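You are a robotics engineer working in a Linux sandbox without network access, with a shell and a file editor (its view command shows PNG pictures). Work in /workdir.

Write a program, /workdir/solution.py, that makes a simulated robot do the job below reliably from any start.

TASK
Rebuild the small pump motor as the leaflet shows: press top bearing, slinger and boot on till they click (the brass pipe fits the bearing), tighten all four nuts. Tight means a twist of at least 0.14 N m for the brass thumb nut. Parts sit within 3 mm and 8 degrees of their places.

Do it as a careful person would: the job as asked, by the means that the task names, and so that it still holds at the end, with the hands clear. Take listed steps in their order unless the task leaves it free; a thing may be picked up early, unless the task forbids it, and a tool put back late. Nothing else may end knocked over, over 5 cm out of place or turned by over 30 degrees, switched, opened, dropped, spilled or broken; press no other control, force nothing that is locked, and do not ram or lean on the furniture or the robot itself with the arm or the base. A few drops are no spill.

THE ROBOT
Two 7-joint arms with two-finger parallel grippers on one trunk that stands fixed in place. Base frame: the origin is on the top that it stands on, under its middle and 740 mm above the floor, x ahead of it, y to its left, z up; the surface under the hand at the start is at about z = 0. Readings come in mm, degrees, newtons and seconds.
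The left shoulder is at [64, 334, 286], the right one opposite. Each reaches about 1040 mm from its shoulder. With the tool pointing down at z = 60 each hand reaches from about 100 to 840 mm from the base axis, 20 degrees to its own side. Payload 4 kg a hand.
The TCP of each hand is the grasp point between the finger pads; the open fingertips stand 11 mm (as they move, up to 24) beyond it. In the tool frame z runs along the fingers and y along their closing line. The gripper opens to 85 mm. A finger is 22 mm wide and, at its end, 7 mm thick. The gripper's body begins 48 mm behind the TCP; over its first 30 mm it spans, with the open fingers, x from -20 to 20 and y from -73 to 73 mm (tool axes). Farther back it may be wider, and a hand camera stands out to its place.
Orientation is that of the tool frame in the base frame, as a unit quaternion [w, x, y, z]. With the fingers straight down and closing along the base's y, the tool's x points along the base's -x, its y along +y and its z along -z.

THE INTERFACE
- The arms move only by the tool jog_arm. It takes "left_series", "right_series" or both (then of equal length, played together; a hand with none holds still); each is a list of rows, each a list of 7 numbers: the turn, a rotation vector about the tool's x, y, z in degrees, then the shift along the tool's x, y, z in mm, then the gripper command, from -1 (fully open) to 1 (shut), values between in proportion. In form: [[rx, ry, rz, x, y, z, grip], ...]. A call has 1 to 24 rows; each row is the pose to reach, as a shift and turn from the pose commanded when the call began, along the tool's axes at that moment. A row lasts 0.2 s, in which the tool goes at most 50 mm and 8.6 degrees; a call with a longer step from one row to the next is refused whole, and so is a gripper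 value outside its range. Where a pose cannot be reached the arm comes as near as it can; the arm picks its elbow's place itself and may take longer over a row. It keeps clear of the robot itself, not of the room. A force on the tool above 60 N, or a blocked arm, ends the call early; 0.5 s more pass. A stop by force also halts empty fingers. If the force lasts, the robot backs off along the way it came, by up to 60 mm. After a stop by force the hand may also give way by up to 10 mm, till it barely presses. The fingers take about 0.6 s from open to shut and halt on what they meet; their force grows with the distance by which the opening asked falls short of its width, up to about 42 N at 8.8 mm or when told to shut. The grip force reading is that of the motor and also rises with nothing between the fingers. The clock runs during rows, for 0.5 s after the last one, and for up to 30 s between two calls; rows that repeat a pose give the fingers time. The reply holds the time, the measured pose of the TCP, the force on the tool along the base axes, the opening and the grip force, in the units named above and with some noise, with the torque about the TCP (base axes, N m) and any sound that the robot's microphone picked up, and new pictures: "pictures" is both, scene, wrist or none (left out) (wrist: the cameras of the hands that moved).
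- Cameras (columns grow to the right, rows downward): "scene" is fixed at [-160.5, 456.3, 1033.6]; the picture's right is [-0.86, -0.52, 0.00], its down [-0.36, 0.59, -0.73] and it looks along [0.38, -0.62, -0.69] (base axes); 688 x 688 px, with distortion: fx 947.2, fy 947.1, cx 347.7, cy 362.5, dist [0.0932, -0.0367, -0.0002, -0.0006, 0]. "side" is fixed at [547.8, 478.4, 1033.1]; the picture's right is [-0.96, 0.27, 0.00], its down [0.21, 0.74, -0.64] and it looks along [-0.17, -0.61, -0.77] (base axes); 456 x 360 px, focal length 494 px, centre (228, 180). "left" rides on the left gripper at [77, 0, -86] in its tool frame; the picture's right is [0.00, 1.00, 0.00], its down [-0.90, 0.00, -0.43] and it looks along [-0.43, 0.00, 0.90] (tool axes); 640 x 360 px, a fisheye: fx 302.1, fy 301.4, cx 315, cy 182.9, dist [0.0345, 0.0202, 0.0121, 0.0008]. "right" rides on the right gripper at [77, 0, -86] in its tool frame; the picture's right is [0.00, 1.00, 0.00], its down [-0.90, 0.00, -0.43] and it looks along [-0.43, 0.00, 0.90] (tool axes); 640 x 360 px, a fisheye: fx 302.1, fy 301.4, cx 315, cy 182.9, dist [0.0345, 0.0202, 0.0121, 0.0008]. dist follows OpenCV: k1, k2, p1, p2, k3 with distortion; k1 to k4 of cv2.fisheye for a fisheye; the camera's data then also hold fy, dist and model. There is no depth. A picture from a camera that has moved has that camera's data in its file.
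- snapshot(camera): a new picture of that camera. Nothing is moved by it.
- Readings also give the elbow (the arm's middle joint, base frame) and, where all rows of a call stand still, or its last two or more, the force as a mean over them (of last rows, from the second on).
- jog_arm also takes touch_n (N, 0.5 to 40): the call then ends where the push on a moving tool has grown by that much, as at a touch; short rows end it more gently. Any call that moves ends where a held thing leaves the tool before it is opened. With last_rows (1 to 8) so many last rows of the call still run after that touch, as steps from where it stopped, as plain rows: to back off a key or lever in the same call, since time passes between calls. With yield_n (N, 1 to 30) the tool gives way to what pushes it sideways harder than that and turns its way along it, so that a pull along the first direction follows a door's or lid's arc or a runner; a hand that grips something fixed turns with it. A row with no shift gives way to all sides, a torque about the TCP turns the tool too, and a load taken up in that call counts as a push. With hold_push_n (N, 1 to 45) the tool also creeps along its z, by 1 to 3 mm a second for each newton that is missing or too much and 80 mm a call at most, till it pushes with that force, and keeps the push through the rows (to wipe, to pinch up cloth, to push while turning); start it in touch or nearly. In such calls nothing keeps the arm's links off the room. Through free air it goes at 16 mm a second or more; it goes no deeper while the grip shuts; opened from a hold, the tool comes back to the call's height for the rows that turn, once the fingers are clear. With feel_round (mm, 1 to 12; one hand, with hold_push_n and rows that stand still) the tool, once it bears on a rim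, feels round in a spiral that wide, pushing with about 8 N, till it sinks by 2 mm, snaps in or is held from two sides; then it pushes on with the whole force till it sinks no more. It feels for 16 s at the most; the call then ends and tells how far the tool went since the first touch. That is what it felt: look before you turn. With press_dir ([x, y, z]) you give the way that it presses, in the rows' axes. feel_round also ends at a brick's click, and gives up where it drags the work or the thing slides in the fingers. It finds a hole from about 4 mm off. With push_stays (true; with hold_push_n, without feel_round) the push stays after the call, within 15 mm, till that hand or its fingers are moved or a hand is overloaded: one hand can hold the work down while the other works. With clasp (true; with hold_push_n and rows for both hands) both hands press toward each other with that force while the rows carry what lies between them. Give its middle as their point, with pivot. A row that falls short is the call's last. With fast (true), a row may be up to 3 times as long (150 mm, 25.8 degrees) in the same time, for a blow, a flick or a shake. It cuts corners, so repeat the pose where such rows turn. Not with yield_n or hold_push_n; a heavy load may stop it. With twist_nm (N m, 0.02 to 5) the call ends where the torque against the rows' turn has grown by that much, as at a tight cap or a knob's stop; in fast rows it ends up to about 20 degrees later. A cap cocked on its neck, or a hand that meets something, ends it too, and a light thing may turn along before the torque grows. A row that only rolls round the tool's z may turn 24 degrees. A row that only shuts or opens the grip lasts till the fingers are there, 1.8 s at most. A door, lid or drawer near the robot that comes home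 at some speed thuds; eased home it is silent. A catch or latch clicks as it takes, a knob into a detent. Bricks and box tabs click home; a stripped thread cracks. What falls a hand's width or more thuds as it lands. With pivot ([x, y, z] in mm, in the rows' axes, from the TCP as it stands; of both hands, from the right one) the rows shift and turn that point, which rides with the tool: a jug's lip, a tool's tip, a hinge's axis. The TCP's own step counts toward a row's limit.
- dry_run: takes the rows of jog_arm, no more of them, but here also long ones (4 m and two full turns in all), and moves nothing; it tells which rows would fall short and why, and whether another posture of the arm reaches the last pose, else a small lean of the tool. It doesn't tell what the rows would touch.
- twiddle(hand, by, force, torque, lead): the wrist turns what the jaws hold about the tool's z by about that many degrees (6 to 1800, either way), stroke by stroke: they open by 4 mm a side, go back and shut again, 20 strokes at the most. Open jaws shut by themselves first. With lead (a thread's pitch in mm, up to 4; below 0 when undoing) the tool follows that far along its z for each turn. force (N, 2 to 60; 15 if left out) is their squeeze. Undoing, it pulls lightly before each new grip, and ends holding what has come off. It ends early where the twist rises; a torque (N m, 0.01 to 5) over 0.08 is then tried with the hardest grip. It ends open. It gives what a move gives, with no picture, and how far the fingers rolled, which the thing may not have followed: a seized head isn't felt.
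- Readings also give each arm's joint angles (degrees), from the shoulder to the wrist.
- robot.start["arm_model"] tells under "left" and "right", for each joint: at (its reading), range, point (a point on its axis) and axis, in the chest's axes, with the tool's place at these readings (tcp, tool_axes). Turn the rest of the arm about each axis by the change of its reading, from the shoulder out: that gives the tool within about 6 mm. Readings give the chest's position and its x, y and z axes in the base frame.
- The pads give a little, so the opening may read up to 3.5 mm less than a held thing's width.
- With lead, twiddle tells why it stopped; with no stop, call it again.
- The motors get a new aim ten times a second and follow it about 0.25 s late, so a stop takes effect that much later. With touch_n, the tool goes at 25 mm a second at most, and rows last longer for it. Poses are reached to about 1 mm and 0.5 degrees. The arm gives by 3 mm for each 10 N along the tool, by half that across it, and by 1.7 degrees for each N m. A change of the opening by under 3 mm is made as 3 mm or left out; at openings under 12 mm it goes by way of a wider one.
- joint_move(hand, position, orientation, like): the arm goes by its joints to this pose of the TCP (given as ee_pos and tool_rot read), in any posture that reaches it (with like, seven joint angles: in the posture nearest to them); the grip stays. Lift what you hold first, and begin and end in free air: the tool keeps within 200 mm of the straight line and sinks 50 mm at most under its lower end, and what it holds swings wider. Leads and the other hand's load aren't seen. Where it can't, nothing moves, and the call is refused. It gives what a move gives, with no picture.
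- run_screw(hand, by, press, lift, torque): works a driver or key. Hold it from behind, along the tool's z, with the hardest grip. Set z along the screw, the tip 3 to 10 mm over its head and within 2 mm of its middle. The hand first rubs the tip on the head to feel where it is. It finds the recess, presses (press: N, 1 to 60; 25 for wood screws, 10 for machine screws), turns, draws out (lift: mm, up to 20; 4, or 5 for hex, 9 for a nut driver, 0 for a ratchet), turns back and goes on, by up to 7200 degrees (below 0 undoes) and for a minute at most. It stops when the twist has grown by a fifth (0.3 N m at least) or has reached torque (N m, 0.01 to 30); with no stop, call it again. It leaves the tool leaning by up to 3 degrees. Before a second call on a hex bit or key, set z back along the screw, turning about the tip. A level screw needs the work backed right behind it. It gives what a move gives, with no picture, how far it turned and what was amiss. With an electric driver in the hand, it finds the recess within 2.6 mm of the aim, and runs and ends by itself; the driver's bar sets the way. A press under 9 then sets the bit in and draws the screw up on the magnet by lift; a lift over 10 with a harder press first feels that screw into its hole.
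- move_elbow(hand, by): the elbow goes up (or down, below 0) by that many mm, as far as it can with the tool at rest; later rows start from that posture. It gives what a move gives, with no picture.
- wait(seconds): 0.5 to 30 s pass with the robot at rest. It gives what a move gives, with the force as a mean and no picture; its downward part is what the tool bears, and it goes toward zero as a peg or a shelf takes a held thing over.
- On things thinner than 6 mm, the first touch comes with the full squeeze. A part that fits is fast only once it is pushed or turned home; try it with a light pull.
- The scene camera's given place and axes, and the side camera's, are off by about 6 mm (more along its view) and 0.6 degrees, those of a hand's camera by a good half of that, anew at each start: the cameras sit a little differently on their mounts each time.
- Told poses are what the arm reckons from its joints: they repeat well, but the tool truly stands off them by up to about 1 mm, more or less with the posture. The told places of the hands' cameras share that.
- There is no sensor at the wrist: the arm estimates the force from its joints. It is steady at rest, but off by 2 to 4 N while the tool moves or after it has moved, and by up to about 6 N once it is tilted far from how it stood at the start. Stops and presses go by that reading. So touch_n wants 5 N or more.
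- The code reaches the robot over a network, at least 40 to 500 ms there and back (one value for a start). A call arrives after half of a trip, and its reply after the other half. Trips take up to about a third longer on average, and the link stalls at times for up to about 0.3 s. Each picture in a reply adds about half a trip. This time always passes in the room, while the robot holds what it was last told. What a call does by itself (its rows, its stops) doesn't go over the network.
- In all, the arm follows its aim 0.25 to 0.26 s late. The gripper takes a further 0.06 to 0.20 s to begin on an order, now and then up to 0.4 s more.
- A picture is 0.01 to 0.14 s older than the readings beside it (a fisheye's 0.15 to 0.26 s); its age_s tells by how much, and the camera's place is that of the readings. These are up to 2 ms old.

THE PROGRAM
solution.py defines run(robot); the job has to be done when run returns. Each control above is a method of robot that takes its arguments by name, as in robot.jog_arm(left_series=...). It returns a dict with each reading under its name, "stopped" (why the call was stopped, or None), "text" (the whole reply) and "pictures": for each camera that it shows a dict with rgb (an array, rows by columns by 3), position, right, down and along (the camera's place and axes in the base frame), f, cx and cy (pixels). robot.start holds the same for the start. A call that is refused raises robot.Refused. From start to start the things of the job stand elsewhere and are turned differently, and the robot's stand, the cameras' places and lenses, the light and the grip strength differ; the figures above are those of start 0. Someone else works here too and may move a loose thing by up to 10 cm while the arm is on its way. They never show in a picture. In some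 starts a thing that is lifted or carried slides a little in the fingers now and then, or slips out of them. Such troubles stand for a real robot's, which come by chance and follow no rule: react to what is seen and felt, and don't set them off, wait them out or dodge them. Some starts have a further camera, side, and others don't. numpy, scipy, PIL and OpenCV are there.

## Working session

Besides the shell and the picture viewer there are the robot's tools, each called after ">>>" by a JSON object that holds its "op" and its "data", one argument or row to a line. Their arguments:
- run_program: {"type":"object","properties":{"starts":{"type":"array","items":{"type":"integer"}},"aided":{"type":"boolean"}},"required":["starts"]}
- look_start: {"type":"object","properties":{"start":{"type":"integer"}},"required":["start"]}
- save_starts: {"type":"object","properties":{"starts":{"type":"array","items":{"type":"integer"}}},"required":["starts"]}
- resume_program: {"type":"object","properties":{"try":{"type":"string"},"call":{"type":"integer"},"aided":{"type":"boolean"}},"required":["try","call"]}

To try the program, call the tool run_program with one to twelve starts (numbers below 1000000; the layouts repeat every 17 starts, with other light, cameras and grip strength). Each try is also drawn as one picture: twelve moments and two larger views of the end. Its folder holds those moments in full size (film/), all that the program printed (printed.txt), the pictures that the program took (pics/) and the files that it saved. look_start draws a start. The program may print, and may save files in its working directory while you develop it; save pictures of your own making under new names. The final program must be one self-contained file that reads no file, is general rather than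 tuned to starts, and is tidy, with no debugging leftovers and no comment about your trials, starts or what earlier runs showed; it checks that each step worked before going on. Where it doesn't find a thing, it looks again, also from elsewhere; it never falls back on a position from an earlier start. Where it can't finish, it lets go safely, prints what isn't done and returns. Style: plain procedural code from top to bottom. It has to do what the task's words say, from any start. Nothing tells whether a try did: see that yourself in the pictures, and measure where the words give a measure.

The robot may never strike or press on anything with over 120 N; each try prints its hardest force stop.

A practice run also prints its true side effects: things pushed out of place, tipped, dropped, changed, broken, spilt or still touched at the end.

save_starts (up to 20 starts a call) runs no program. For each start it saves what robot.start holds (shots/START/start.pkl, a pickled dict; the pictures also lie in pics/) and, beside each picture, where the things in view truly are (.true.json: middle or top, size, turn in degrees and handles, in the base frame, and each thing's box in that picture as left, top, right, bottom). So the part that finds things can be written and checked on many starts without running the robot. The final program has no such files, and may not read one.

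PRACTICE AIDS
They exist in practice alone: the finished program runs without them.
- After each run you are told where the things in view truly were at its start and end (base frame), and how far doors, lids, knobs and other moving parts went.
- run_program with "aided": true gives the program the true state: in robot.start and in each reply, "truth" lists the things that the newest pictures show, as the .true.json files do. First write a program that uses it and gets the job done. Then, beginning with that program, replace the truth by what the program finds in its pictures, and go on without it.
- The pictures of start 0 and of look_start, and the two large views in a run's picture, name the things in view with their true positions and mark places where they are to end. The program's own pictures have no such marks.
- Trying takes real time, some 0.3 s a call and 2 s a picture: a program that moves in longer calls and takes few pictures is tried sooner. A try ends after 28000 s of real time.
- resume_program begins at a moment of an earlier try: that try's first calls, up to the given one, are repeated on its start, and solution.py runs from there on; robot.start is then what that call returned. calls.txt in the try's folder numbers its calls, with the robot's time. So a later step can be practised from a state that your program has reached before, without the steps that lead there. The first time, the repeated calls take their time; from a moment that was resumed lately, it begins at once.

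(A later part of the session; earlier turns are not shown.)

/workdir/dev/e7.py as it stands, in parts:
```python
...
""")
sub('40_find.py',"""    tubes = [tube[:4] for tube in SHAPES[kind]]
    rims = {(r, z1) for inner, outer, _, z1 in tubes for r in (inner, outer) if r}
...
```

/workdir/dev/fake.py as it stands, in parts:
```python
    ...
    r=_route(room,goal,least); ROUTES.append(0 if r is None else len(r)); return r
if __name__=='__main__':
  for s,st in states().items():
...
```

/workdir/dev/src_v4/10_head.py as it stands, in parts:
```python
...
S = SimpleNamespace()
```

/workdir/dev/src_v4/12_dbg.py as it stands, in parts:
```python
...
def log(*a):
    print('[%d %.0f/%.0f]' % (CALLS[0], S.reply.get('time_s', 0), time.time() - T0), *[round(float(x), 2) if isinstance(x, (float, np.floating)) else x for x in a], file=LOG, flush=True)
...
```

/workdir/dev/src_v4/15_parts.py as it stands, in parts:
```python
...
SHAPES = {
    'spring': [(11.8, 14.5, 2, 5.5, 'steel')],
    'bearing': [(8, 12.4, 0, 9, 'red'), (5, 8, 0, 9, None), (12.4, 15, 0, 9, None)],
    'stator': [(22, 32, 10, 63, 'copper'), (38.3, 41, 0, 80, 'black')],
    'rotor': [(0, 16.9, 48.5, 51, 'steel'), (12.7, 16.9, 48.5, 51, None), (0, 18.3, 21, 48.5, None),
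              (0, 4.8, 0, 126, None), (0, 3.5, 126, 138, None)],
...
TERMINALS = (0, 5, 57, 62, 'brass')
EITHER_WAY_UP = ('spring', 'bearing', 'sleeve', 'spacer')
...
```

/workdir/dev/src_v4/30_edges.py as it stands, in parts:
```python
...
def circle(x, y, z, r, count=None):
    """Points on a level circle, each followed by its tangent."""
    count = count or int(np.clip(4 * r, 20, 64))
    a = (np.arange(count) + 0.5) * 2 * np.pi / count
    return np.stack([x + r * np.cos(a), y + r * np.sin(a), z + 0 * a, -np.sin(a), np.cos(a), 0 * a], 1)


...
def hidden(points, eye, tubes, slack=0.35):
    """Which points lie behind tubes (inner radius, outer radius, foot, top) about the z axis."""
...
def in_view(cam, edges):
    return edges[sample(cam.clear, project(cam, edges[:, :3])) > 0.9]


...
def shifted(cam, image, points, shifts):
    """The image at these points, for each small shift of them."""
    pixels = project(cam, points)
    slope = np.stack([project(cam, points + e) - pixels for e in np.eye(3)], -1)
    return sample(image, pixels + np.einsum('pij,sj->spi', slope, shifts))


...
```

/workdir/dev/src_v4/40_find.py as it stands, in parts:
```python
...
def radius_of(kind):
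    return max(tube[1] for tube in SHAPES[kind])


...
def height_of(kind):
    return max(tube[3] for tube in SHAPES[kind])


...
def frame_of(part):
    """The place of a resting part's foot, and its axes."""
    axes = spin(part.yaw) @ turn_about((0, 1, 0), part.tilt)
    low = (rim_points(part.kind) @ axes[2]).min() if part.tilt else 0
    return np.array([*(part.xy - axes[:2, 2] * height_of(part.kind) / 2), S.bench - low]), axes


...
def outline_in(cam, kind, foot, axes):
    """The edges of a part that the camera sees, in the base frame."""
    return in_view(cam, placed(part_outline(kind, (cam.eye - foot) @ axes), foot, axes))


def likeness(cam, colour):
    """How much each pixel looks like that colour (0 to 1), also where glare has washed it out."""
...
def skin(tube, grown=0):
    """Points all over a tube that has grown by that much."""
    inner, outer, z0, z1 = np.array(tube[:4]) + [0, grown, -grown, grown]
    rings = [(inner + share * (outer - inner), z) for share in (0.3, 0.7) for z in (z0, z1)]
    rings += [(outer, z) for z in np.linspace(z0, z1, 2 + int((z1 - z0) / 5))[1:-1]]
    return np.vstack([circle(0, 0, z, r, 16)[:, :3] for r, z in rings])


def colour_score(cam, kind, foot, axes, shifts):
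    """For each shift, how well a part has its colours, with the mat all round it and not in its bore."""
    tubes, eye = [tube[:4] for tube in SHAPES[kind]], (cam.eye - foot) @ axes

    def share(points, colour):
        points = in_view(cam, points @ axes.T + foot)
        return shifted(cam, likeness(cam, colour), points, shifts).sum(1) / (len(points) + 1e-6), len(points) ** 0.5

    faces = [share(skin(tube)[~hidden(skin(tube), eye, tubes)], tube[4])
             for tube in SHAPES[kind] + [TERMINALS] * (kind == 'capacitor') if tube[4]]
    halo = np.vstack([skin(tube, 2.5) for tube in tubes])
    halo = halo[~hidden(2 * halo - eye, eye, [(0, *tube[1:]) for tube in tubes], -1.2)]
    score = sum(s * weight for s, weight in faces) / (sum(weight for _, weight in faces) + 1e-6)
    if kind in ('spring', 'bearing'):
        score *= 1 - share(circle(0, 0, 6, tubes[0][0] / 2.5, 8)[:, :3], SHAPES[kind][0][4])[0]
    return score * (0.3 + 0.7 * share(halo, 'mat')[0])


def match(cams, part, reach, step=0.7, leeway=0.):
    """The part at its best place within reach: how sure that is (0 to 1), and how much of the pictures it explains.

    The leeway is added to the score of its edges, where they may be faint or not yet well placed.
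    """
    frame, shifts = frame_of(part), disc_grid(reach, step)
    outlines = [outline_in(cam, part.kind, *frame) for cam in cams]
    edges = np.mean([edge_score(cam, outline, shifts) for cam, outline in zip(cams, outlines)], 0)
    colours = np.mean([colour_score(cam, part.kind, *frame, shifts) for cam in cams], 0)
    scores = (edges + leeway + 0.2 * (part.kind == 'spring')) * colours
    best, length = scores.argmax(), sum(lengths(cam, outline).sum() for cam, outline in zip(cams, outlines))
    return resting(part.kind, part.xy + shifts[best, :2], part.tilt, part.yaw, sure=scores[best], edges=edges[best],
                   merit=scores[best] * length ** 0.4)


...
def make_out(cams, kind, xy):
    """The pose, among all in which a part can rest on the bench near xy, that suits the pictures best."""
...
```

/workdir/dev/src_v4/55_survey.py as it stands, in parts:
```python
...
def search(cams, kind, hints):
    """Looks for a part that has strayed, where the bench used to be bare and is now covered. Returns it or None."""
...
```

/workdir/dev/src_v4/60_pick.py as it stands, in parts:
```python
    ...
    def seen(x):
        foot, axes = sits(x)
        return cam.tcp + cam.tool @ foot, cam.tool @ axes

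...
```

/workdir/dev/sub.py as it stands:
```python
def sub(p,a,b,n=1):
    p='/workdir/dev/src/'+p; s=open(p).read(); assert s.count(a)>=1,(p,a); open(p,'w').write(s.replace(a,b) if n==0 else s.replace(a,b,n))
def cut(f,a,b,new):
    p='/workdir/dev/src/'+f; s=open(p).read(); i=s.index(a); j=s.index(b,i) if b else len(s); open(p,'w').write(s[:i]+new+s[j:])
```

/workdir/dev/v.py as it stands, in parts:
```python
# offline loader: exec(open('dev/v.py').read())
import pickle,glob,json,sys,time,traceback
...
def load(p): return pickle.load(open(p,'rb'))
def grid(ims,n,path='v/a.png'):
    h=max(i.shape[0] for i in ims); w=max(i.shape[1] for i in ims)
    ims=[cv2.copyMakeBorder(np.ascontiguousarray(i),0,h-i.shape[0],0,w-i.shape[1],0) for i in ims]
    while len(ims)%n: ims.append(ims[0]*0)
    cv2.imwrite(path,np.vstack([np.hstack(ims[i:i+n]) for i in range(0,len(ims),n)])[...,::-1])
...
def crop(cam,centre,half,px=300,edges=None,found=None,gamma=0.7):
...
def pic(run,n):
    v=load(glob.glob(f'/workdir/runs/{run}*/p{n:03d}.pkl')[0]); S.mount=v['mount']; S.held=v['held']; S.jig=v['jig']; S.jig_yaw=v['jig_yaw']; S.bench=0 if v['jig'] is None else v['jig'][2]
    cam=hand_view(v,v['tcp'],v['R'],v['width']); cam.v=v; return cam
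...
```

View /workdir/v/a.png

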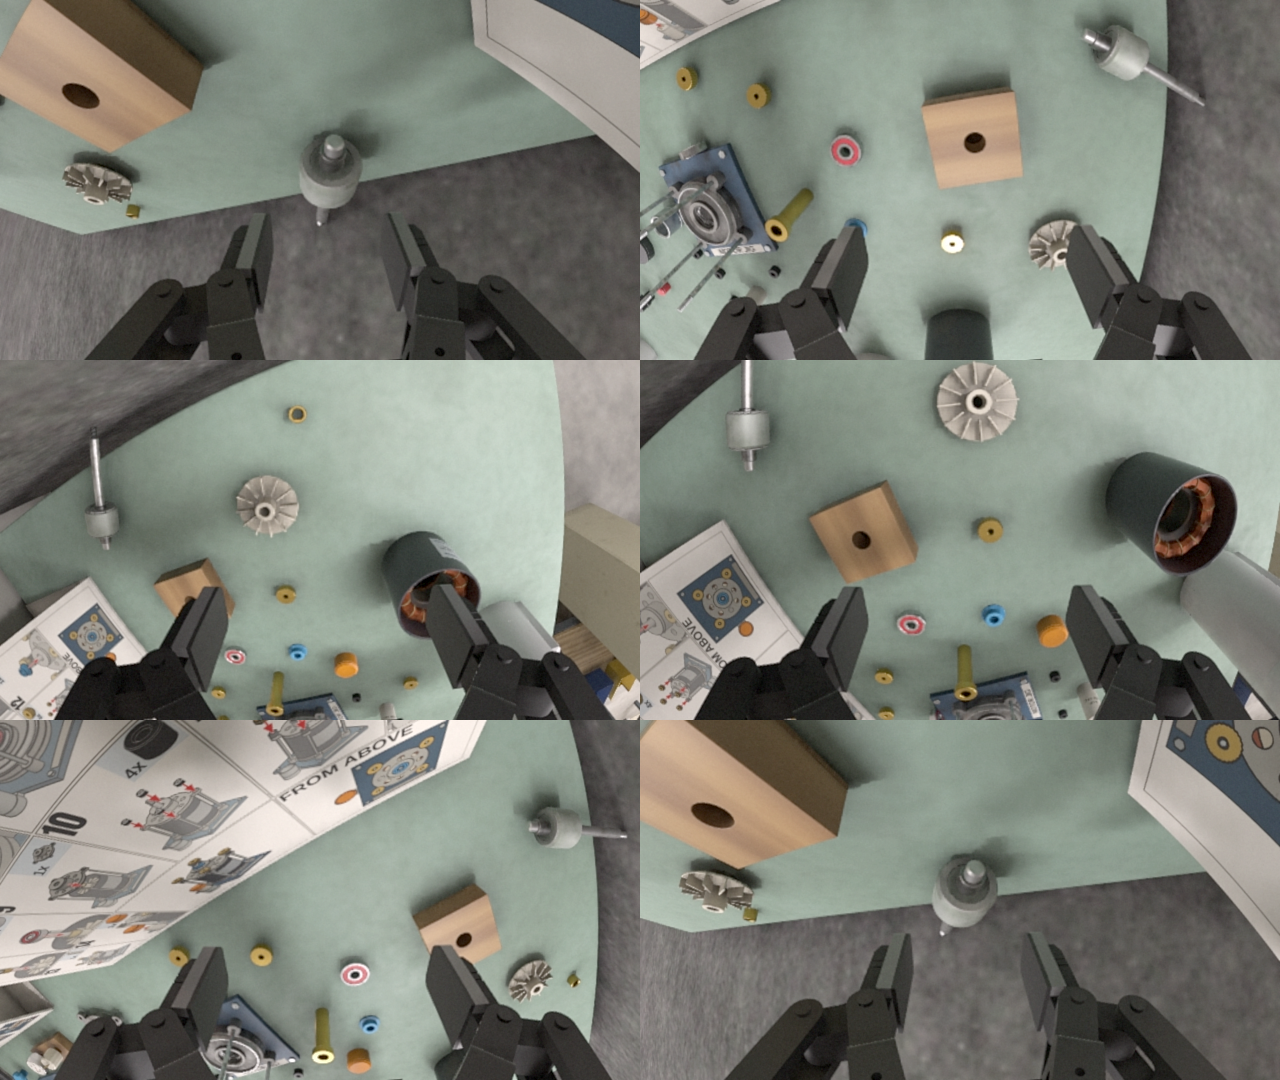

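```bash
cd /workdir && export OMP_NUM_THREADS=1 && cat > dev/t40.py <<'E'
import re,glob,os,pickle,numpy as np
out=[]
for d in sorted(glob.glob('runs/0[23]*')):
    if not os.path.exists(d+'/log.txt'): continue
    pics=[];seen=[]
    for l in open(d+'/log.txt'):
        m=re.search(r'picture (\d+)',l)
        if m: pics.append(int(m[1]))
        m=re.search(r'\] study (\w+) \[\s*([-\d.]+)\s+([-\d.]+)\s*\] (\d) (.*)',l)
        if m and int(m[4]):
            kind,xy,n=m[1],np.array([float(m[2]),float(m[3])]),int(m[4])
            if sum(k==kind and np.linalg.norm(xy-o)<10 for k,o in seen)>=1: continue
            if not os.path.exists(d+'/p%03d.pkl'%pics[-1]): continue
            seen.append((kind,xy)); res=re.sub('np.float64','',m[5])
            out.append((d[5:],kind,xy,pics[-n:],res[:60]))
pickle.dump(out,open('dev/studies.pkl','wb'))
for i,o in enumerate(out): print(i,*o)
E
python3 dev/t40.py; du -sh runs; df -h /workdir | tail -1
```

```text
0 027_start13 bearing [171.   30.5] [22, 23, 24] [([171.0, 30.5], 0, 0, (0.5), (6.06)), ([172.5, 31.5], 90, 6
1 027_start13 nut [87.6 37.2] [47, 48, 49] [([87.6, 36.4], 180, 0, (0.15), (1.47)), ([87.6, 37.5], 90, 
2 027_start13 nut [ 91.6 -65.5] [70, 71] [([90.6, -66.0], 0, 0, (0.68), (4.44)), ([90.4, -65.2], 157,
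3 027_start13 sleeve [420.  363.8] [115] [([418.3, 371.5], 90, 12, (0.17), (0.84)), ([418.3, 371.5], 
4 027_start6 spring [ 341.6 -131.3] [24, 25, 26] [([339.8, -131.3], 0, 0, (0.48), (4.58))]
5 027_start6 spacer [ 290.3 -124. ] [27, 28, 29] [([288.2, -124.6], 0, 0, (0.5), (3.88)), ([290.2, -123.5], 9
6 027_start6 bearing [ 428.3 -323.1] [46, 47, 48] [([428.3, -322.6], 0, 0, (0.36), (4.34)), ([431.3, -323.1], 
7 027_start6 slinger [ 355.  -412.7] [156, 157, 158] [([356.3, -411.4], 0, 0, (0.37), (3.62)), ([357.0, -413.5], 
8 028_start11 bearing [ 277.7 -122.5] [36, 37, 38] [([276.8, -122.5], 0, 0, (0.54), (6.61)), ([276.3, -122.6], 
9 028_start11 rotor [ 623.2 -199.1] [67, 68] [([623.2, -219.9], 90, 152, (0.06), (0.76)), ([613.3, -207.1
10 028_start11 rotor [ -49.8 -370.7] [69, 70, 71] [([8.8, -338.4], 90, 146, (0.07), (1.04)), ([6.3, -310.2], 6
11 028_start11 spacer [ 158.1 -522.8] [74, 75, 76] [([157.5, -522.8], 90, 273, (0.41), (3.24)), ([157.5, -522.8
12 028_start11 slinger [ 148.3 -557.2] [77, 78] [([148.3, -557.2], 0, 0, (0.42), (3.51)), ([149.9, -557.2], 
13 028_start11 capacitor [ 619.7 -171. ] [79, 80] [([640.2, -174.8], 60, 262, (0.07), (0.61)), ([635.4, -154.9
14 028_start11 capacitor [  78.5 -528.1] [81, 82] [([79.9, -529.5], 90, 49, (0.19), (1.9)), ([79.6, -527.7], 9
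15 028_start13 bearing [ 197.8 -188.4] [24, 25, 26] [([197.3, -188.4], 0, 0, (0.38), (4.64)), ([194.9, -187.4], 
16 028_start13 fan [ 210.9 -251.7] [27, 28] [([209.9, -251.7], 0, 0, (0.26), (2.46)), ([209.8, -251.7], 
17 028_start13 stator [ -14.4 -192.4] [43] [([-14.9, -191.4], 0, 0, (0.26), (2.48)), ([-14.9, -191.4], 
18 028_start13 rotor [301.6 -61.9] [62, 63, 64] [([301.1, -62.9], 0, 0, (0.29), (4.02)), ([306.6, -62.4], 64
19 028_start13 sleeve [240.5 133. ] [88, 89, 90] [([241.6, 133.0], 0, 0, (0.51), (4.09)), ([241.1, 133.5], 90
20 028_start13 pipe [405.   30.5] [111, 112, 113] [([402.5, 31.1], 73, 208, (0.16), (1.48)), ([415.9, 12.1], 9
21 028_start13 pipe [ 270.3 -136.7] [117, 118, 119] [([273.0, -115.0], 90, 336, (0.36), (4.14)), ([263.0, -112.9
22 028_start13 pipe [240.3 -91.7] [123, 124, 125] [([239.8, -94.3], 90, 349, (0.27), (3.18)), ([240.3, -94.4],
23 028_start13 pipe [ 405.3 -121.7] [129, 130, 131] [([411.1, -122.7], 0, 0, (0.49), (5.11)), ([412.1, -123.3], 
24 028_start13 bell [287.5 -60.9] [163, 164, 165] [([287.0, -63.2], 180, 0, (0.14), (1.65)), ([276.4, -52.6], 
25 028_start13 slinger [356.5 -17.1] [166, 167, 168] [([356.9, -15.8], 0, 0, (0.33), (3.26)), ([357.4, -17.1], 18
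26 028_start13 capacitor [218.1  -1.7] [169, 170, 171] [([208.1, -1.7], 90, 184, (0.21), (2.35)), ([195.3, -1.3], 9
27 028_start13 bell [297.8 -62.9] [178, 179, 180] [([288.3, -65.2], 180, 0, (0.15), (1.74)), ([290.0, -65.4], 
28 028_start13 bell [666.8 188.8] [181] [([683.4, 189.3], 131, 182, (0.13), (0.82)), ([673.9, 209.7]
29 028_start16 bearing [ 483.2 -203.3] [28, 29, 30] [([483.7, -203.3], 0, 0, (0.54), (6.57)), ([482.8, -203.3], 
30 028_start16 bearing [ 377.9 -367.3] [45, 46, 47] [([377.9, -367.3], 0, 0, (0.35), (4.29)), ([376.9, -367.8], 
31 028_start16 pipe [ 298.9 -342.2] [90, 91, 92] [([298.9, -342.7], 90, 139, (0.26), (3.1)), ([298.8, -360.1]
32 028_start16 pipe [184.4 -31.3] [96, 97, 98] [([185.0, -30.7], 90, 115, (0.34), (4.03)), ([191.8, -19.2],
33 028_start16 pipe [454.4 -31.3] [102, 103, 104] [([453.3, -30.8], 90, 292, (0.32), (3.88)), ([453.9, -32.3],
34 028_start16 pipe [289.4 -91.3] [108, 109, 110] [([289.4, -90.3], 0, 0, (0.55), (5.72)), ([289.9, -91.3], 18
35 028_start16 nut [ 448.7 -416.6] [162, 163, 164] [([446.6, -413.5], 90, 303, (0.3), (2.85)), ([448.2, -416.4]
36 028_start16 nut [ 199.4 -631.3] [168, 169, 170] [([203.3, -629.7], 0, 0, (0.41), (3.16)), ([203.1, -629.7], 
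37 028_start16 nut [472.1  62.7] [185] [([473.4, 63.4], 51, 90, (0.22), (1.25)), ([472.9, 67.1], 13
38 028_start16 slinger [132.  -59.3] [243, 244] [([130.6, -59.3], 109, -6, (0.33), (2.4)), ([128.2, -59.8], 
39 028_start16 slinger [ 214.4 -631.3] [248, 249, 250] [([214.4, -631.3], 0, 0, (0.42), (4.15)), ([213.9, -629.6], 
40 028_start7 rotor [  -5.7 -324.2] [43, 44] [([-56.3, -269.7], 90, 298, (0.04), (0.46)), ([-50.3, -328.6
41 028_start7 fan [ 350.8 -366.9] [45, 46, 47] [([351.3, -365.9], 0, 0, (0.22), (2.44)), ([351.8, -366.4], 
42 028_start7 rotor [ -37.5 -701.9] [55, 56] [([-33.1, -701.4], 90, 91, (0.05), (0.66)), ([-50.4, -718.3]
43 028_start7 spacer [ 294.3 -157.3] [67, 68, 69] [([291.6, -155.7], 0, 0, (0.53), (4.15)), ([292.1, -154.6], 
44 028_start7 spacer [232.   88.1] [70, 71, 72] [([236.7, 75.5], 90, 219, (0.12), (0.91)), ([236.7, 75.5], 9
45 028_start7 spacer [ -56.9 -650.9] [73] [([-57.3, -645.4], 67, 183, (0.23), (0.97)), ([-59.5, -637.2
46 029_start211 bearing [ 210.  -473.1] [28, 29, 30] [([210.5, -472.6], 0, 0, (0.41), (5.0)), ([210.0, -472.1], 9
47 029_start211 bearing [ 471.3 -361.1] [68, 69, 70] [([471.3, -360.6], 0, 0, (0.52), (6.38)), ([471.8, -362.6], 
48 029_start211 spacer [ 268.2 -225.1] [94, 95, 96] [([268.2, -225.1], 0, 0, (0.54), (4.2)), ([269.8, -225.6], 9
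49 029_start217 spring [157.5 271.3] [25, 26] [([156.6, 271.3], 0, 0, (0.54), (4.36))]
50 030_start205 rotor [ 450.8 -628.5] [28, 29] [([472.1, -628.5], 90, 64, (0.14), (1.95)), ([437.4, -637.4]
51 030_start205 rotor [ 411.8 -710.9] [50, 51] [([407.9, -713.9], 90, 156, (0.06), (0.8)), ([437.6, -665.8]
52 030_start205 rotor [ 476.6 -631. ] [52, 53] [([471.6, -627.0], 90, 71, (0.13), (1.74)), ([437.9, -646.9]
53 030_start205 rotor [ 393.4 -250.8] [75, 76, 77] [([422.2, -247.8], 52, 345, (0.06), (0.79)), ([346.8, -229.9
54 030_start205 bearing [ 452.5 -252.6] [85, 86, 87] [([452.1, -251.6], 90, 4, (0.11), (1.26)), ([452.1, -252.1],
55 030_start205 rotor [ 437.4 -646.4] [90, 91] [([470.7, -624.1], 90, 78, (0.07), (0.98)), ([439.9, -655.7]
56 030_start206 bearing [ 116.  -253.2] [31, 32, 33] [([115.5, -253.2], 0, 0, (0.5), (6.12)), ([117.0, -254.7], 9
57 030_start234 bearing [180.2  38. ] [25, 26, 27] [([180.7, 38.0], 0, 0, (0.47), (5.69)), ([182.2, 39.5], 90, 
58 030_start234 fan [468.5 125.2] [60, 61, 62] [([469.5, 125.2], 180, 0, (0.34), (4.05)), ([469.0, 124.7], 
59 030_start234 boot [459.9  41.9] [63, 64] [([463.5, 41.9], 0, 0, (0.53), (5.31)), ([463.5, 41.4], 180,
60 030_start234 fan [ 89.4 178. ] [68, 69] [([86.9, 174.9], 90, 199, (0.09), (0.98)), ([91.5, 177.5], 3
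6.6G	runs
/dev/vda        252G  8.1G   74G  10% /
```

```bash
cd /workdir && export OMP_NUM_THREADS=1 && cat > dev/t41.py <<'E'
exec(open('dev/v.py').read())
from multiprocessing import Pool
ST=load('dev/studies.pkl')
def one(i):
    run,kind,xy,ns,res=ST[i]
    cams=[pic(run,n) for n in ns]; t=time.time(); size=max(height_of(kind),2*radius_of(kind))
    part=make_out(cams,kind,xy)
    if np.linalg.norm(part.xy-xy)>size/4: part=make_out(cams,kind,part.xy)
    rival=next((o for o in S.options if frame_of(o)[1][:,2]@frame_of(part)[1][:,2]<0.8 and not (kind in EITHER_WAY_UP and abs(frame_of(o)[1][:,2]@frame_of(part)[1][:,2])>0.8)),part)
    txt='%2d %-13s %-9s n%d xy %s tilt %3.0f yaw %4.0f sure %.2f edges %.2f merit %.2f | rival tilt %3.0f %.2f | %.0fs  was %s'%(i,run,kind,len(cams),part.xy.round(),part.tilt,part.yaw,part.sure,part.edges,part.merit,rival.tilt,rival.merit/part.merit,time.time()-t,res[2:42])
    print(txt,flush=True)
    ims=[crop(c,[*part.xy,15],size*0.75+8,160,outline_in(c,kind,*frame_of(part))) for c in cams[:2]]
    if len(ims)<2: ims.append(ims[0]*0)
    im=np.ascontiguousarray(np.hstack(ims)); cv2.putText(im,'%d %s %.2f'%(i,kind,part.sure),(2,12),0,0.45,(255,255,0),1)
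    return im
if __name__=='__main__':
    idx=[int(a) for a in sys.argv[1:]] or range(len(ST))
    grid(Pool(2).map(one,idx,1),4)
E
python3 - <<'E'
exec(open('/workdir/dev/sub.py').read())
import inspect; print(open('/workdir/dev/sub.py').read())
E
time python3 dev/t41.py 3 9 10 13 14 20 24 26 27 28 35 37 38 40 42 44 45 50 51 52 53 54 55 58 60 21 22 11 | sort -n
```

```text
def sub(p,a,b,n=1):
    p='/workdir/dev/src/'+p; s=open(p).read(); assert s.count(a)>=1,(p,a); open(p,'w').write(s.replace(a,b) if n==0 else s.replace(a,b,n))
def cut(f,a,b,new):
    p='/workdir/dev/src/'+f; s=open(p).read(); i=s.index(a); j=s.index(b,i) if b else len(s); open(p,'w').write(s[:i]+new+s[j:])

 3 027_start13   sleeve    n1 xy [418. 372.] tilt  90 yaw   12 sure 0.16 edges 0.39 merit 0.83 | rival tilt  53 0.82 | 1s  was [418.3, 371.5], 90, 12, (0.17), (0.84)),
 9 028_start11   rotor     n2 xy [ 623. -220.] tilt  90 yaw  152 sure 0.06 edges 0.11 merit 0.76 | rival tilt  31 0.64 | 6s  was [623.2, -219.9], 90, 152, (0.06), (0.76)
10 028_start11   rotor     n3 xy [   9. -338.] tilt  90 yaw  146 sure 0.07 edges 0.10 merit 1.04 | rival tilt  61 0.49 | 19s  was [8.8, -338.4], 90, 146, (0.07), (1.04)),
11 028_start11   spacer    n3 xy [ 158. -523.] tilt  90 yaw  272 sure 0.41 edges 0.59 merit 3.25 | rival tilt  21 0.68 | 1s  was [157.5, -522.8], 90, 273, (0.41), (3.24)
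13 028_start11   capacitor n2 xy [ 640. -175.] tilt  60 yaw  262 sure 0.07 edges 0.17 merit 0.62 | rival tilt  90 0.44 | 5s  was [640.2, -174.8], 60, 262, (0.07), (0.61)
14 028_start11   capacitor n2 xy [  80. -529.] tilt  90 yaw   49 sure 0.19 edges 0.48 merit 1.90 | rival tilt  90 0.59 | 3s  was [79.9, -529.5], 90, 49, (0.19), (1.9)), 
20 028_start13   pipe      n3 xy [402.  31.] tilt  73 yaw  208 sure 0.15 edges 0.40 merit 1.47 | rival tilt  90 0.71 | 4s  was [402.5, 31.1], 73, 208, (0.16), (1.48)),
21 028_start13   pipe      n3 xy [ 273. -115.] tilt  90 yaw  336 sure 0.36 edges 0.53 merit 4.13 | rival tilt 143 0.22 | 7s  was [273.0, -115.0], 90, 336, (0.36), (4.14)
22 028_start13   pipe      n3 xy [240. -94.] tilt  90 yaw  349 sure 0.27 edges 0.49 merit 3.18 | rival tilt  90 0.52 | 3s  was [239.8, -94.3], 90, 349, (0.27), (3.18))
24 028_start13   bell      n3 xy [287. -63.] tilt 180 yaw    0 sure 0.14 edges 0.24 merit 1.64 | rival tilt   0 0.67 | 4s  was [287.0, -63.2], 180, 0, (0.14), (1.65)),
26 028_start13   capacitor n3 xy [208.  -2.] tilt  90 yaw  184 sure 0.21 edges 0.42 merit 2.35 | rival tilt  90 0.66 | 4s  was [208.1, -1.7], 90, 184, (0.21), (2.35)),
27 028_start13   bell      n3 xy [288. -65.] tilt 180 yaw    0 sure 0.15 edges 0.25 merit 1.74 | rival tilt  22 0.79 | 4s  was [288.3, -65.2], 180, 0, (0.15), (1.74)),
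28 028_start13   bell      n1 xy [683. 189.] tilt 131 yaw  182 sure 0.13 edges 0.19 merit 0.82 | rival tilt  55 0.52 | 2s  was [683.4, 189.3], 131, 182, (0.13), (0.82)
35 028_start16   nut       n3 xy [ 447. -413.] tilt  90 yaw  303 sure 0.30 edges 0.46 merit 2.85 | rival tilt  90 0.84 | 2s  was [446.6, -413.5], 90, 303, (0.3), (2.85))
37 028_start16   nut       n1 xy [473.  63.] tilt  51 yaw   90 sure 0.22 edges 0.46 merit 1.26 | rival tilt 131 0.83 | 1s  was [473.4, 63.4], 51, 90, (0.22), (1.25)), 
38 028_start16   slinger   n2 xy [131. -59.] tilt 109 yaw  354 sure 0.33 edges 0.54 merit 2.41 | rival tilt  90 0.51 | 2s  was [130.6, -59.3], 109, -6, (0.33), (2.4)),
40 028_start7    rotor     n2 xy [ -56. -270.] tilt  90 yaw  298 sure 0.04 edges 0.07 merit 0.46 | rival tilt  26 0.78 | 12s  was [-56.3, -269.7], 90, 298, (0.04), (0.46)
42 028_start7    rotor     n2 xy [ -33. -701.] tilt  90 yaw   91 sure 0.05 edges 0.11 merit 0.66 | rival tilt  29 0.51 | 6s  was [-33.1, -701.4], 90, 91, (0.05), (0.66))
44 028_start7    spacer    n3 xy [237.  75.] tilt  90 yaw  220 sure 0.12 edges 0.20 merit 0.91 | rival tilt  56 0.85 | 2s  was [236.7, 75.5], 90, 219, (0.12), (0.91)),
45 028_start7    spacer    n1 xy [ -57. -645.] tilt  67 yaw  183 sure 0.23 edges 0.47 merit 0.97 | rival tilt  90 0.44 | 1s  was [-57.3, -645.4], 67, 183, (0.23), (0.97)
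50 030_start205  rotor     n2 xy [ 472. -628.] tilt  90 yaw   64 sure 0.14 edges 0.21 merit 1.95 | rival tilt  30 0.31 | 6s  was [472.1, -628.5], 90, 64, (0.14), (1.95))
51 030_start205  rotor     n2 xy [ 408. -714.] tilt  90 yaw  156 sure 0.06 edges 0.10 merit 0.80 | rival tilt  60 0.90 | 6s  was [407.9, -713.9], 90, 156, (0.06), (0.8))
52 030_start205  rotor     n2 xy [ 472. -627.] tilt  90 yaw   71 sure 0.13 edges 0.19 merit 1.74 | rival tilt  57 0.44 | 6s  was [471.6, -627.0], 90, 71, (0.13), (1.74))
53 030_start205  rotor     n3 xy [ 422. -248.] tilt  52 yaw  345 sure 0.06 edges 0.10 merit 0.79 | rival tilt  29 0.95 | 9s  was [422.2, -247.8], 52, 345, (0.06), (0.79)
54 030_start205  bearing   n3 xy [ 452. -252.] tilt  90 yaw    4 sure 0.11 edges 0.59 merit 1.25 | rival tilt  23 0.38 | 2s  was [452.1, -251.6], 90, 4, (0.11), (1.26)),
55 030_start205  rotor     n2 xy [ 471. -624.] tilt  90 yaw   78 sure 0.08 edges 0.11 merit 0.99 | rival tilt  60 0.78 | 12s  was [470.7, -624.1], 90, 78, (0.07), (0.98))
58 030_start234  fan       n3 xy [470. 125.] tilt 180 yaw    0 sure 0.34 edges 0.51 merit 4.04 | rival tilt   0 0.35 | 4s  was [469.5, 125.2], 180, 0, (0.34), (4.05)),
60 030_start234  fan       n2 xy [ 87. 175.] tilt  90 yaw  199 sure 0.09 edges 0.43 merit 0.99 | rival tilt  30 0.41 | 3s  was [86.9, 174.9], 90, 199, (0.09), (0.98)),
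real	1m10.149s
user	2m18.425s
sys	0m0.400s
```

View /workdir/v/a.png

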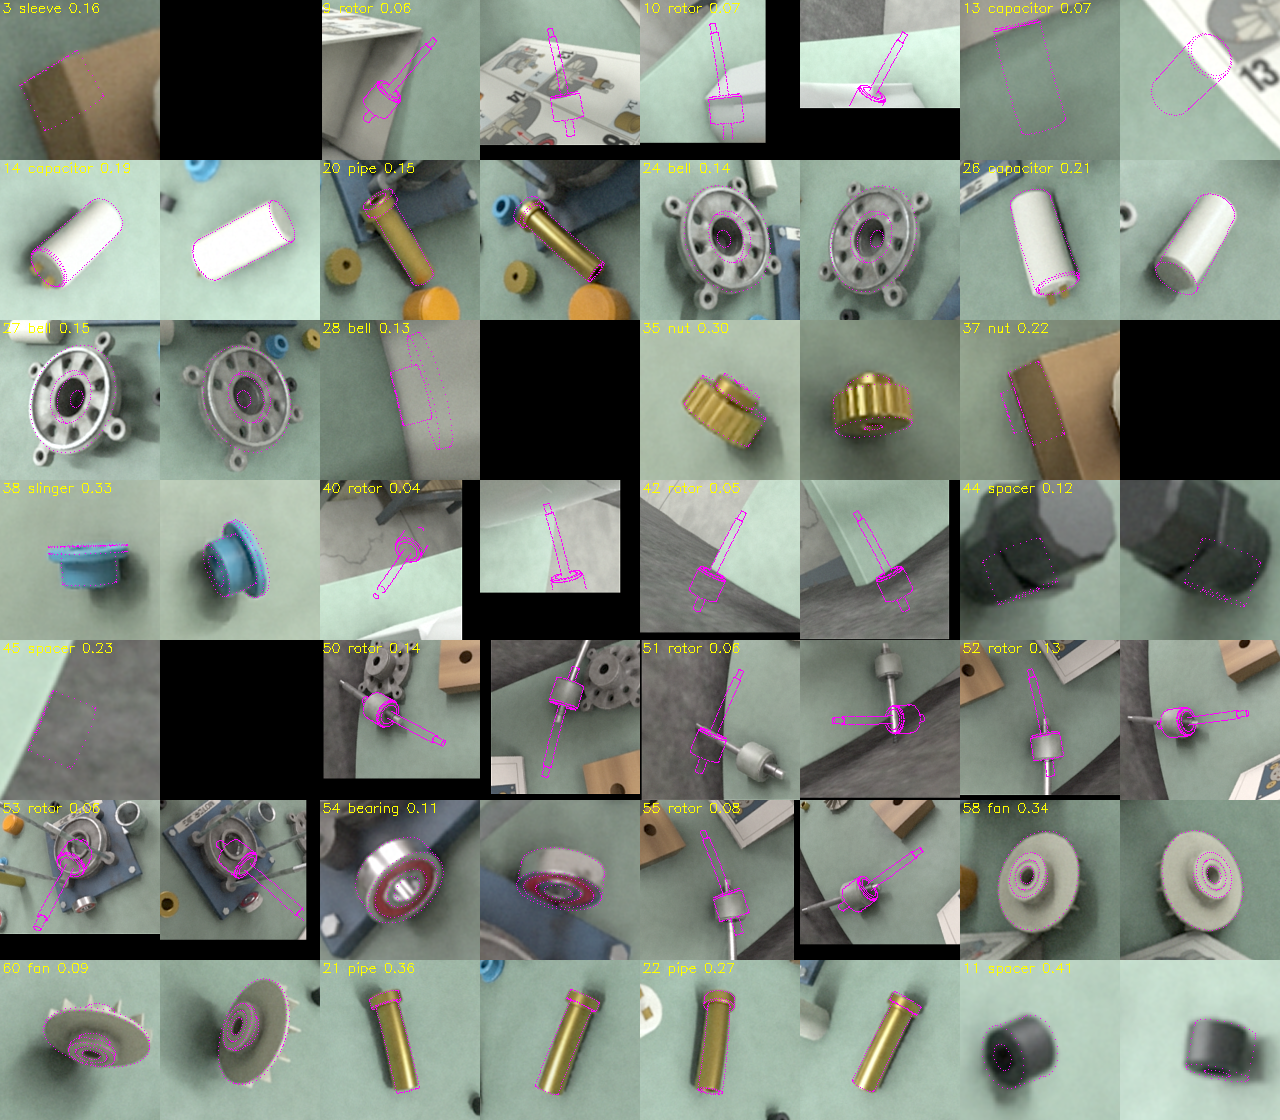

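```bash
cd /workdir && export OMP_NUM_THREADS=1 && python3 - <<'E'
exec(open('/workdir/dev/sub.py').read())
cut('40_find.py','def colour_score','def match','''def colour_score(cam, kind, foot, axes, shifts):
    """For each shift, how well a part has its colours, with the mat all round it and not in its bore.

    A fallen part may show its shaded side, so there it counts as much that the part covers the mat.
    """
    tubes, eye = [tube[:4] for tube in SHAPES[kind]], (cam.eye - foot) @ axes

    def share(points, colour):
        points = in_view(cam, points @ axes.T + foot)
        return shifted(cam, likeness(cam, colour), points, shifts).sum(1) / (len(points) + 1e-6), len(points) ** 0.5

    def shown(tube):
        return skin(tube)[~hidden(skin(tube), eye, tubes)]

    faces = [share(shown(tube), tube[4]) for tube in SHAPES[kind] + [TERMINALS] * (kind == 'capacitor') if tube[4]]
    halo = np.vstack([skin(tube, 2.5) for tube in tubes])
    halo = halo[~hidden(2 * halo - eye, eye, [(0, *tube[1:]) for tube in tubes], -1.2)]
    score = sum(s * weight for s, weight in faces) / (sum(weight for _, weight in faces) + 1e-6)
    if kind in ('spring', 'bearing'):
        score *= 1 - share(circle(0, 0, 6, tubes[0][0] / 2.5, 8)[:, :3], SHAPES[kind][0][4])[0]
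    if axes[2, 2] < 0.99:
        score = (0.4 + 0.6 * score) * (1 - share(np.vstack([shown(tube) for tube in tubes]), 'mat')[0])
    return score * (0.3 + 0.7 * share(halo, 'mat')[0])


''')
E
time python3 dev/t41.py 3 9 10 13 14 20 24 26 27 28 35 37 38 40 42 44 45 50 51 52 53 54 55 58 60 21 22 11 | sort -n
```

```text
 3 027_start13   sleeve    n1 xy [418. 371.] tilt  90 yaw   12 sure 0.20 edges 0.40 merit 1.03 | rival tilt  53 0.83 | 1s  was [418.3, 371.5], 90, 12, (0.17), (0.84)),
 9 028_start11   rotor     n2 xy [ 592. -202.] tilt  60 yaw   36 sure 0.05 edges 0.13 merit 0.58 | rival tilt  90 0.93 | 9s  was [623.2, -219.9], 90, 152, (0.06), (0.76)
10 028_start11   rotor     n3 xy [   9. -338.] tilt  90 yaw  146 sure 0.03 edges 0.10 merit 0.54 | rival tilt   0 0.94 | 26s  was [8.8, -338.4], 90, 146, (0.07), (1.04)),
11 028_start11   spacer    n3 xy [ 157. -522.] tilt   0 yaw    0 sure 0.26 edges 0.37 merit 2.06 | rival tilt  90 0.88 | 1s  was [157.5, -522.8], 90, 273, (0.41), (3.24)
13 028_start11   capacitor n2 xy [ 640. -175.] tilt  60 yaw  262 sure 0.04 edges 0.17 merit 0.32 | rival tilt  25 0.96 | 6s  was [640.2, -174.8], 60, 262, (0.07), (0.61)
14 028_start11   capacitor n2 xy [  80. -529.] tilt  90 yaw   50 sure 0.27 edges 0.54 merit 2.66 | rival tilt  90 0.81 | 3s  was [79.9, -529.5], 90, 49, (0.19), (1.9)), 
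20 028_start13   pipe      n3 xy [402.  32.] tilt  73 yaw  208 sure 0.17 edges 0.40 merit 1.64 | rival tilt  90 0.56 | 5s  was [402.5, 31.1], 73, 208, (0.16), (1.48)),
21 028_start13   pipe      n3 xy [ 273. -115.] tilt  90 yaw  336 sure 0.37 edges 0.53 merit 4.26 | rival tilt  90 0.46 | 10s  was [273.0, -115.0], 90, 336, (0.36), (4.14)
22 028_start13   pipe      n3 xy [240. -94.] tilt  90 yaw  349 sure 0.29 edges 0.49 merit 3.31 | rival tilt  90 0.60 | 5s  was [239.8, -94.3], 90, 349, (0.27), (3.18))
24 028_start13   bell      n3 xy [288. -63.] tilt 180 yaw    0 sure 0.15 edges 0.24 merit 1.79 | rival tilt  23 0.70 | 5s  was [287.0, -63.2], 180, 0, (0.14), (1.65)),
26 028_start13   capacitor n3 xy [208.  -1.] tilt  90 yaw  179 sure 0.25 edges 0.55 merit 2.79 | rival tilt  90 0.96 | 5s  was [208.1, -1.7], 90, 184, (0.21), (2.35)),
27 028_start13   bell      n3 xy [288. -65.] tilt 180 yaw    0 sure 0.16 edges 0.25 merit 1.89 | rival tilt  23 0.80 | 5s  was [288.3, -65.2], 180, 0, (0.15), (1.74)),
28 028_start13   bell      n1 xy [710. 233.] tilt 120 yaw  305 sure 0.07 edges 0.08 merit 0.48 | rival tilt  90 0.97 | 3s  was [683.4, 189.3], 131, 182, (0.13), (0.82)
35 028_start16   nut       n3 xy [ 447. -414.] tilt  90 yaw  303 sure 0.33 edges 0.48 merit 3.22 | rival tilt  90 0.76 | 2s  was [446.6, -413.5], 90, 303, (0.3), (2.85))
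37 028_start16   nut       n1 xy [473.  67.] tilt 131 yaw  270 sure 0.22 edges 0.45 merit 1.21 | rival tilt  48 0.81 | 1s  was [473.4, 63.4], 51, 90, (0.22), (1.25)), 
38 028_start16   slinger   n2 xy [131. -59.] tilt 109 yaw   -6 sure 0.38 edges 0.55 merit 2.80 | rival tilt  90 0.49 | 2s  was [130.6, -59.3], 109, -6, (0.33), (2.4)),
40 028_start7    rotor     n2 xy [  41. -319.] tilt  90 yaw  352 sure 0.06 edges 0.14 merit 0.73 | rival tilt 148 0.66 | 18s  was [-56.3, -269.7], 90, 298, (0.04), (0.46)
42 028_start7    rotor     n2 xy [ -32. -722.] tilt  90 yaw  359 sure 0.05 edges 0.15 merit 0.60 | rival tilt  30 0.67 | 9s  was [-33.1, -701.4], 90, 91, (0.05), (0.66))
44 028_start7    spacer    n3 xy [233.  71.] tilt   0 yaw    0 sure 0.09 edges 0.14 merit 0.71 | rival tilt  56 0.73 | 2s  was [236.7, 75.5], 90, 219, (0.12), (0.91)),
45 028_start7    spacer    n1 xy [ -57. -646.] tilt  67 yaw  183 sure 0.20 edges 0.46 merit 0.85 | rival tilt  90 0.50 | 1s  was [-57.3, -645.4], 67, 183, (0.23), (0.97)
50 030_start205  rotor     n2 xy [ 473. -629.] tilt  90 yaw   63 sure 0.07 edges 0.21 merit 0.99 | rival tilt  90 0.63 | 9s  was [472.1, -628.5], 90, 64, (0.14), (1.95))
51 030_start205  rotor     n2 xy [ 445. -689.] tilt  90 yaw  241 sure 0.15 edges 0.44 merit 1.93 | rival tilt  90 0.29 | 19s  was [407.9, -713.9], 90, 156, (0.06), (0.8))
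52 030_start205  rotor     n2 xy [ 477. -630.] tilt  90 yaw   61 sure 0.05 edges 0.23 merit 0.64 | rival tilt  33 0.78 | 9s  was [471.6, -627.0], 90, 71, (0.13), (1.74))
53 030_start205  rotor     n3 xy [ 393. -245.] tilt  30 yaw  312 sure 0.04 edges 0.11 merit 0.56 | rival tilt  56 0.87 | 15s  was [422.2, -247.8], 52, 345, (0.06), (0.79)
54 030_start205  bearing   n3 xy [ 452. -252.] tilt  90 yaw  184 sure 0.18 edges 0.59 merit 2.16 | rival tilt  53 0.34 | 3s  was [452.1, -251.6], 90, 4, (0.11), (1.26)),
55 030_start205  rotor     n2 xy [ 445. -689.] tilt  90 yaw  241 sure 0.15 edges 0.42 merit 1.89 | rival tilt  90 0.59 | 19s  was [470.7, -624.1], 90, 78, (0.07), (0.98))
58 030_start234  fan       n3 xy [470. 125.] tilt 180 yaw    0 sure 0.36 edges 0.51 merit 4.23 | rival tilt   0 0.34 | 6s  was [469.5, 125.2], 180, 0, (0.34), (4.05)),
60 030_start234  fan       n2 xy [ 87. 174.] tilt  90 yaw  200 sure 0.19 edges 0.42 merit 2.11 | rival tilt  90 0.42 | 4s  was [86.9, 174.9], 90, 199, (0.09), (0.98)),
real	1m44.585s
user	3m24.856s
sys	0m0.352s
```

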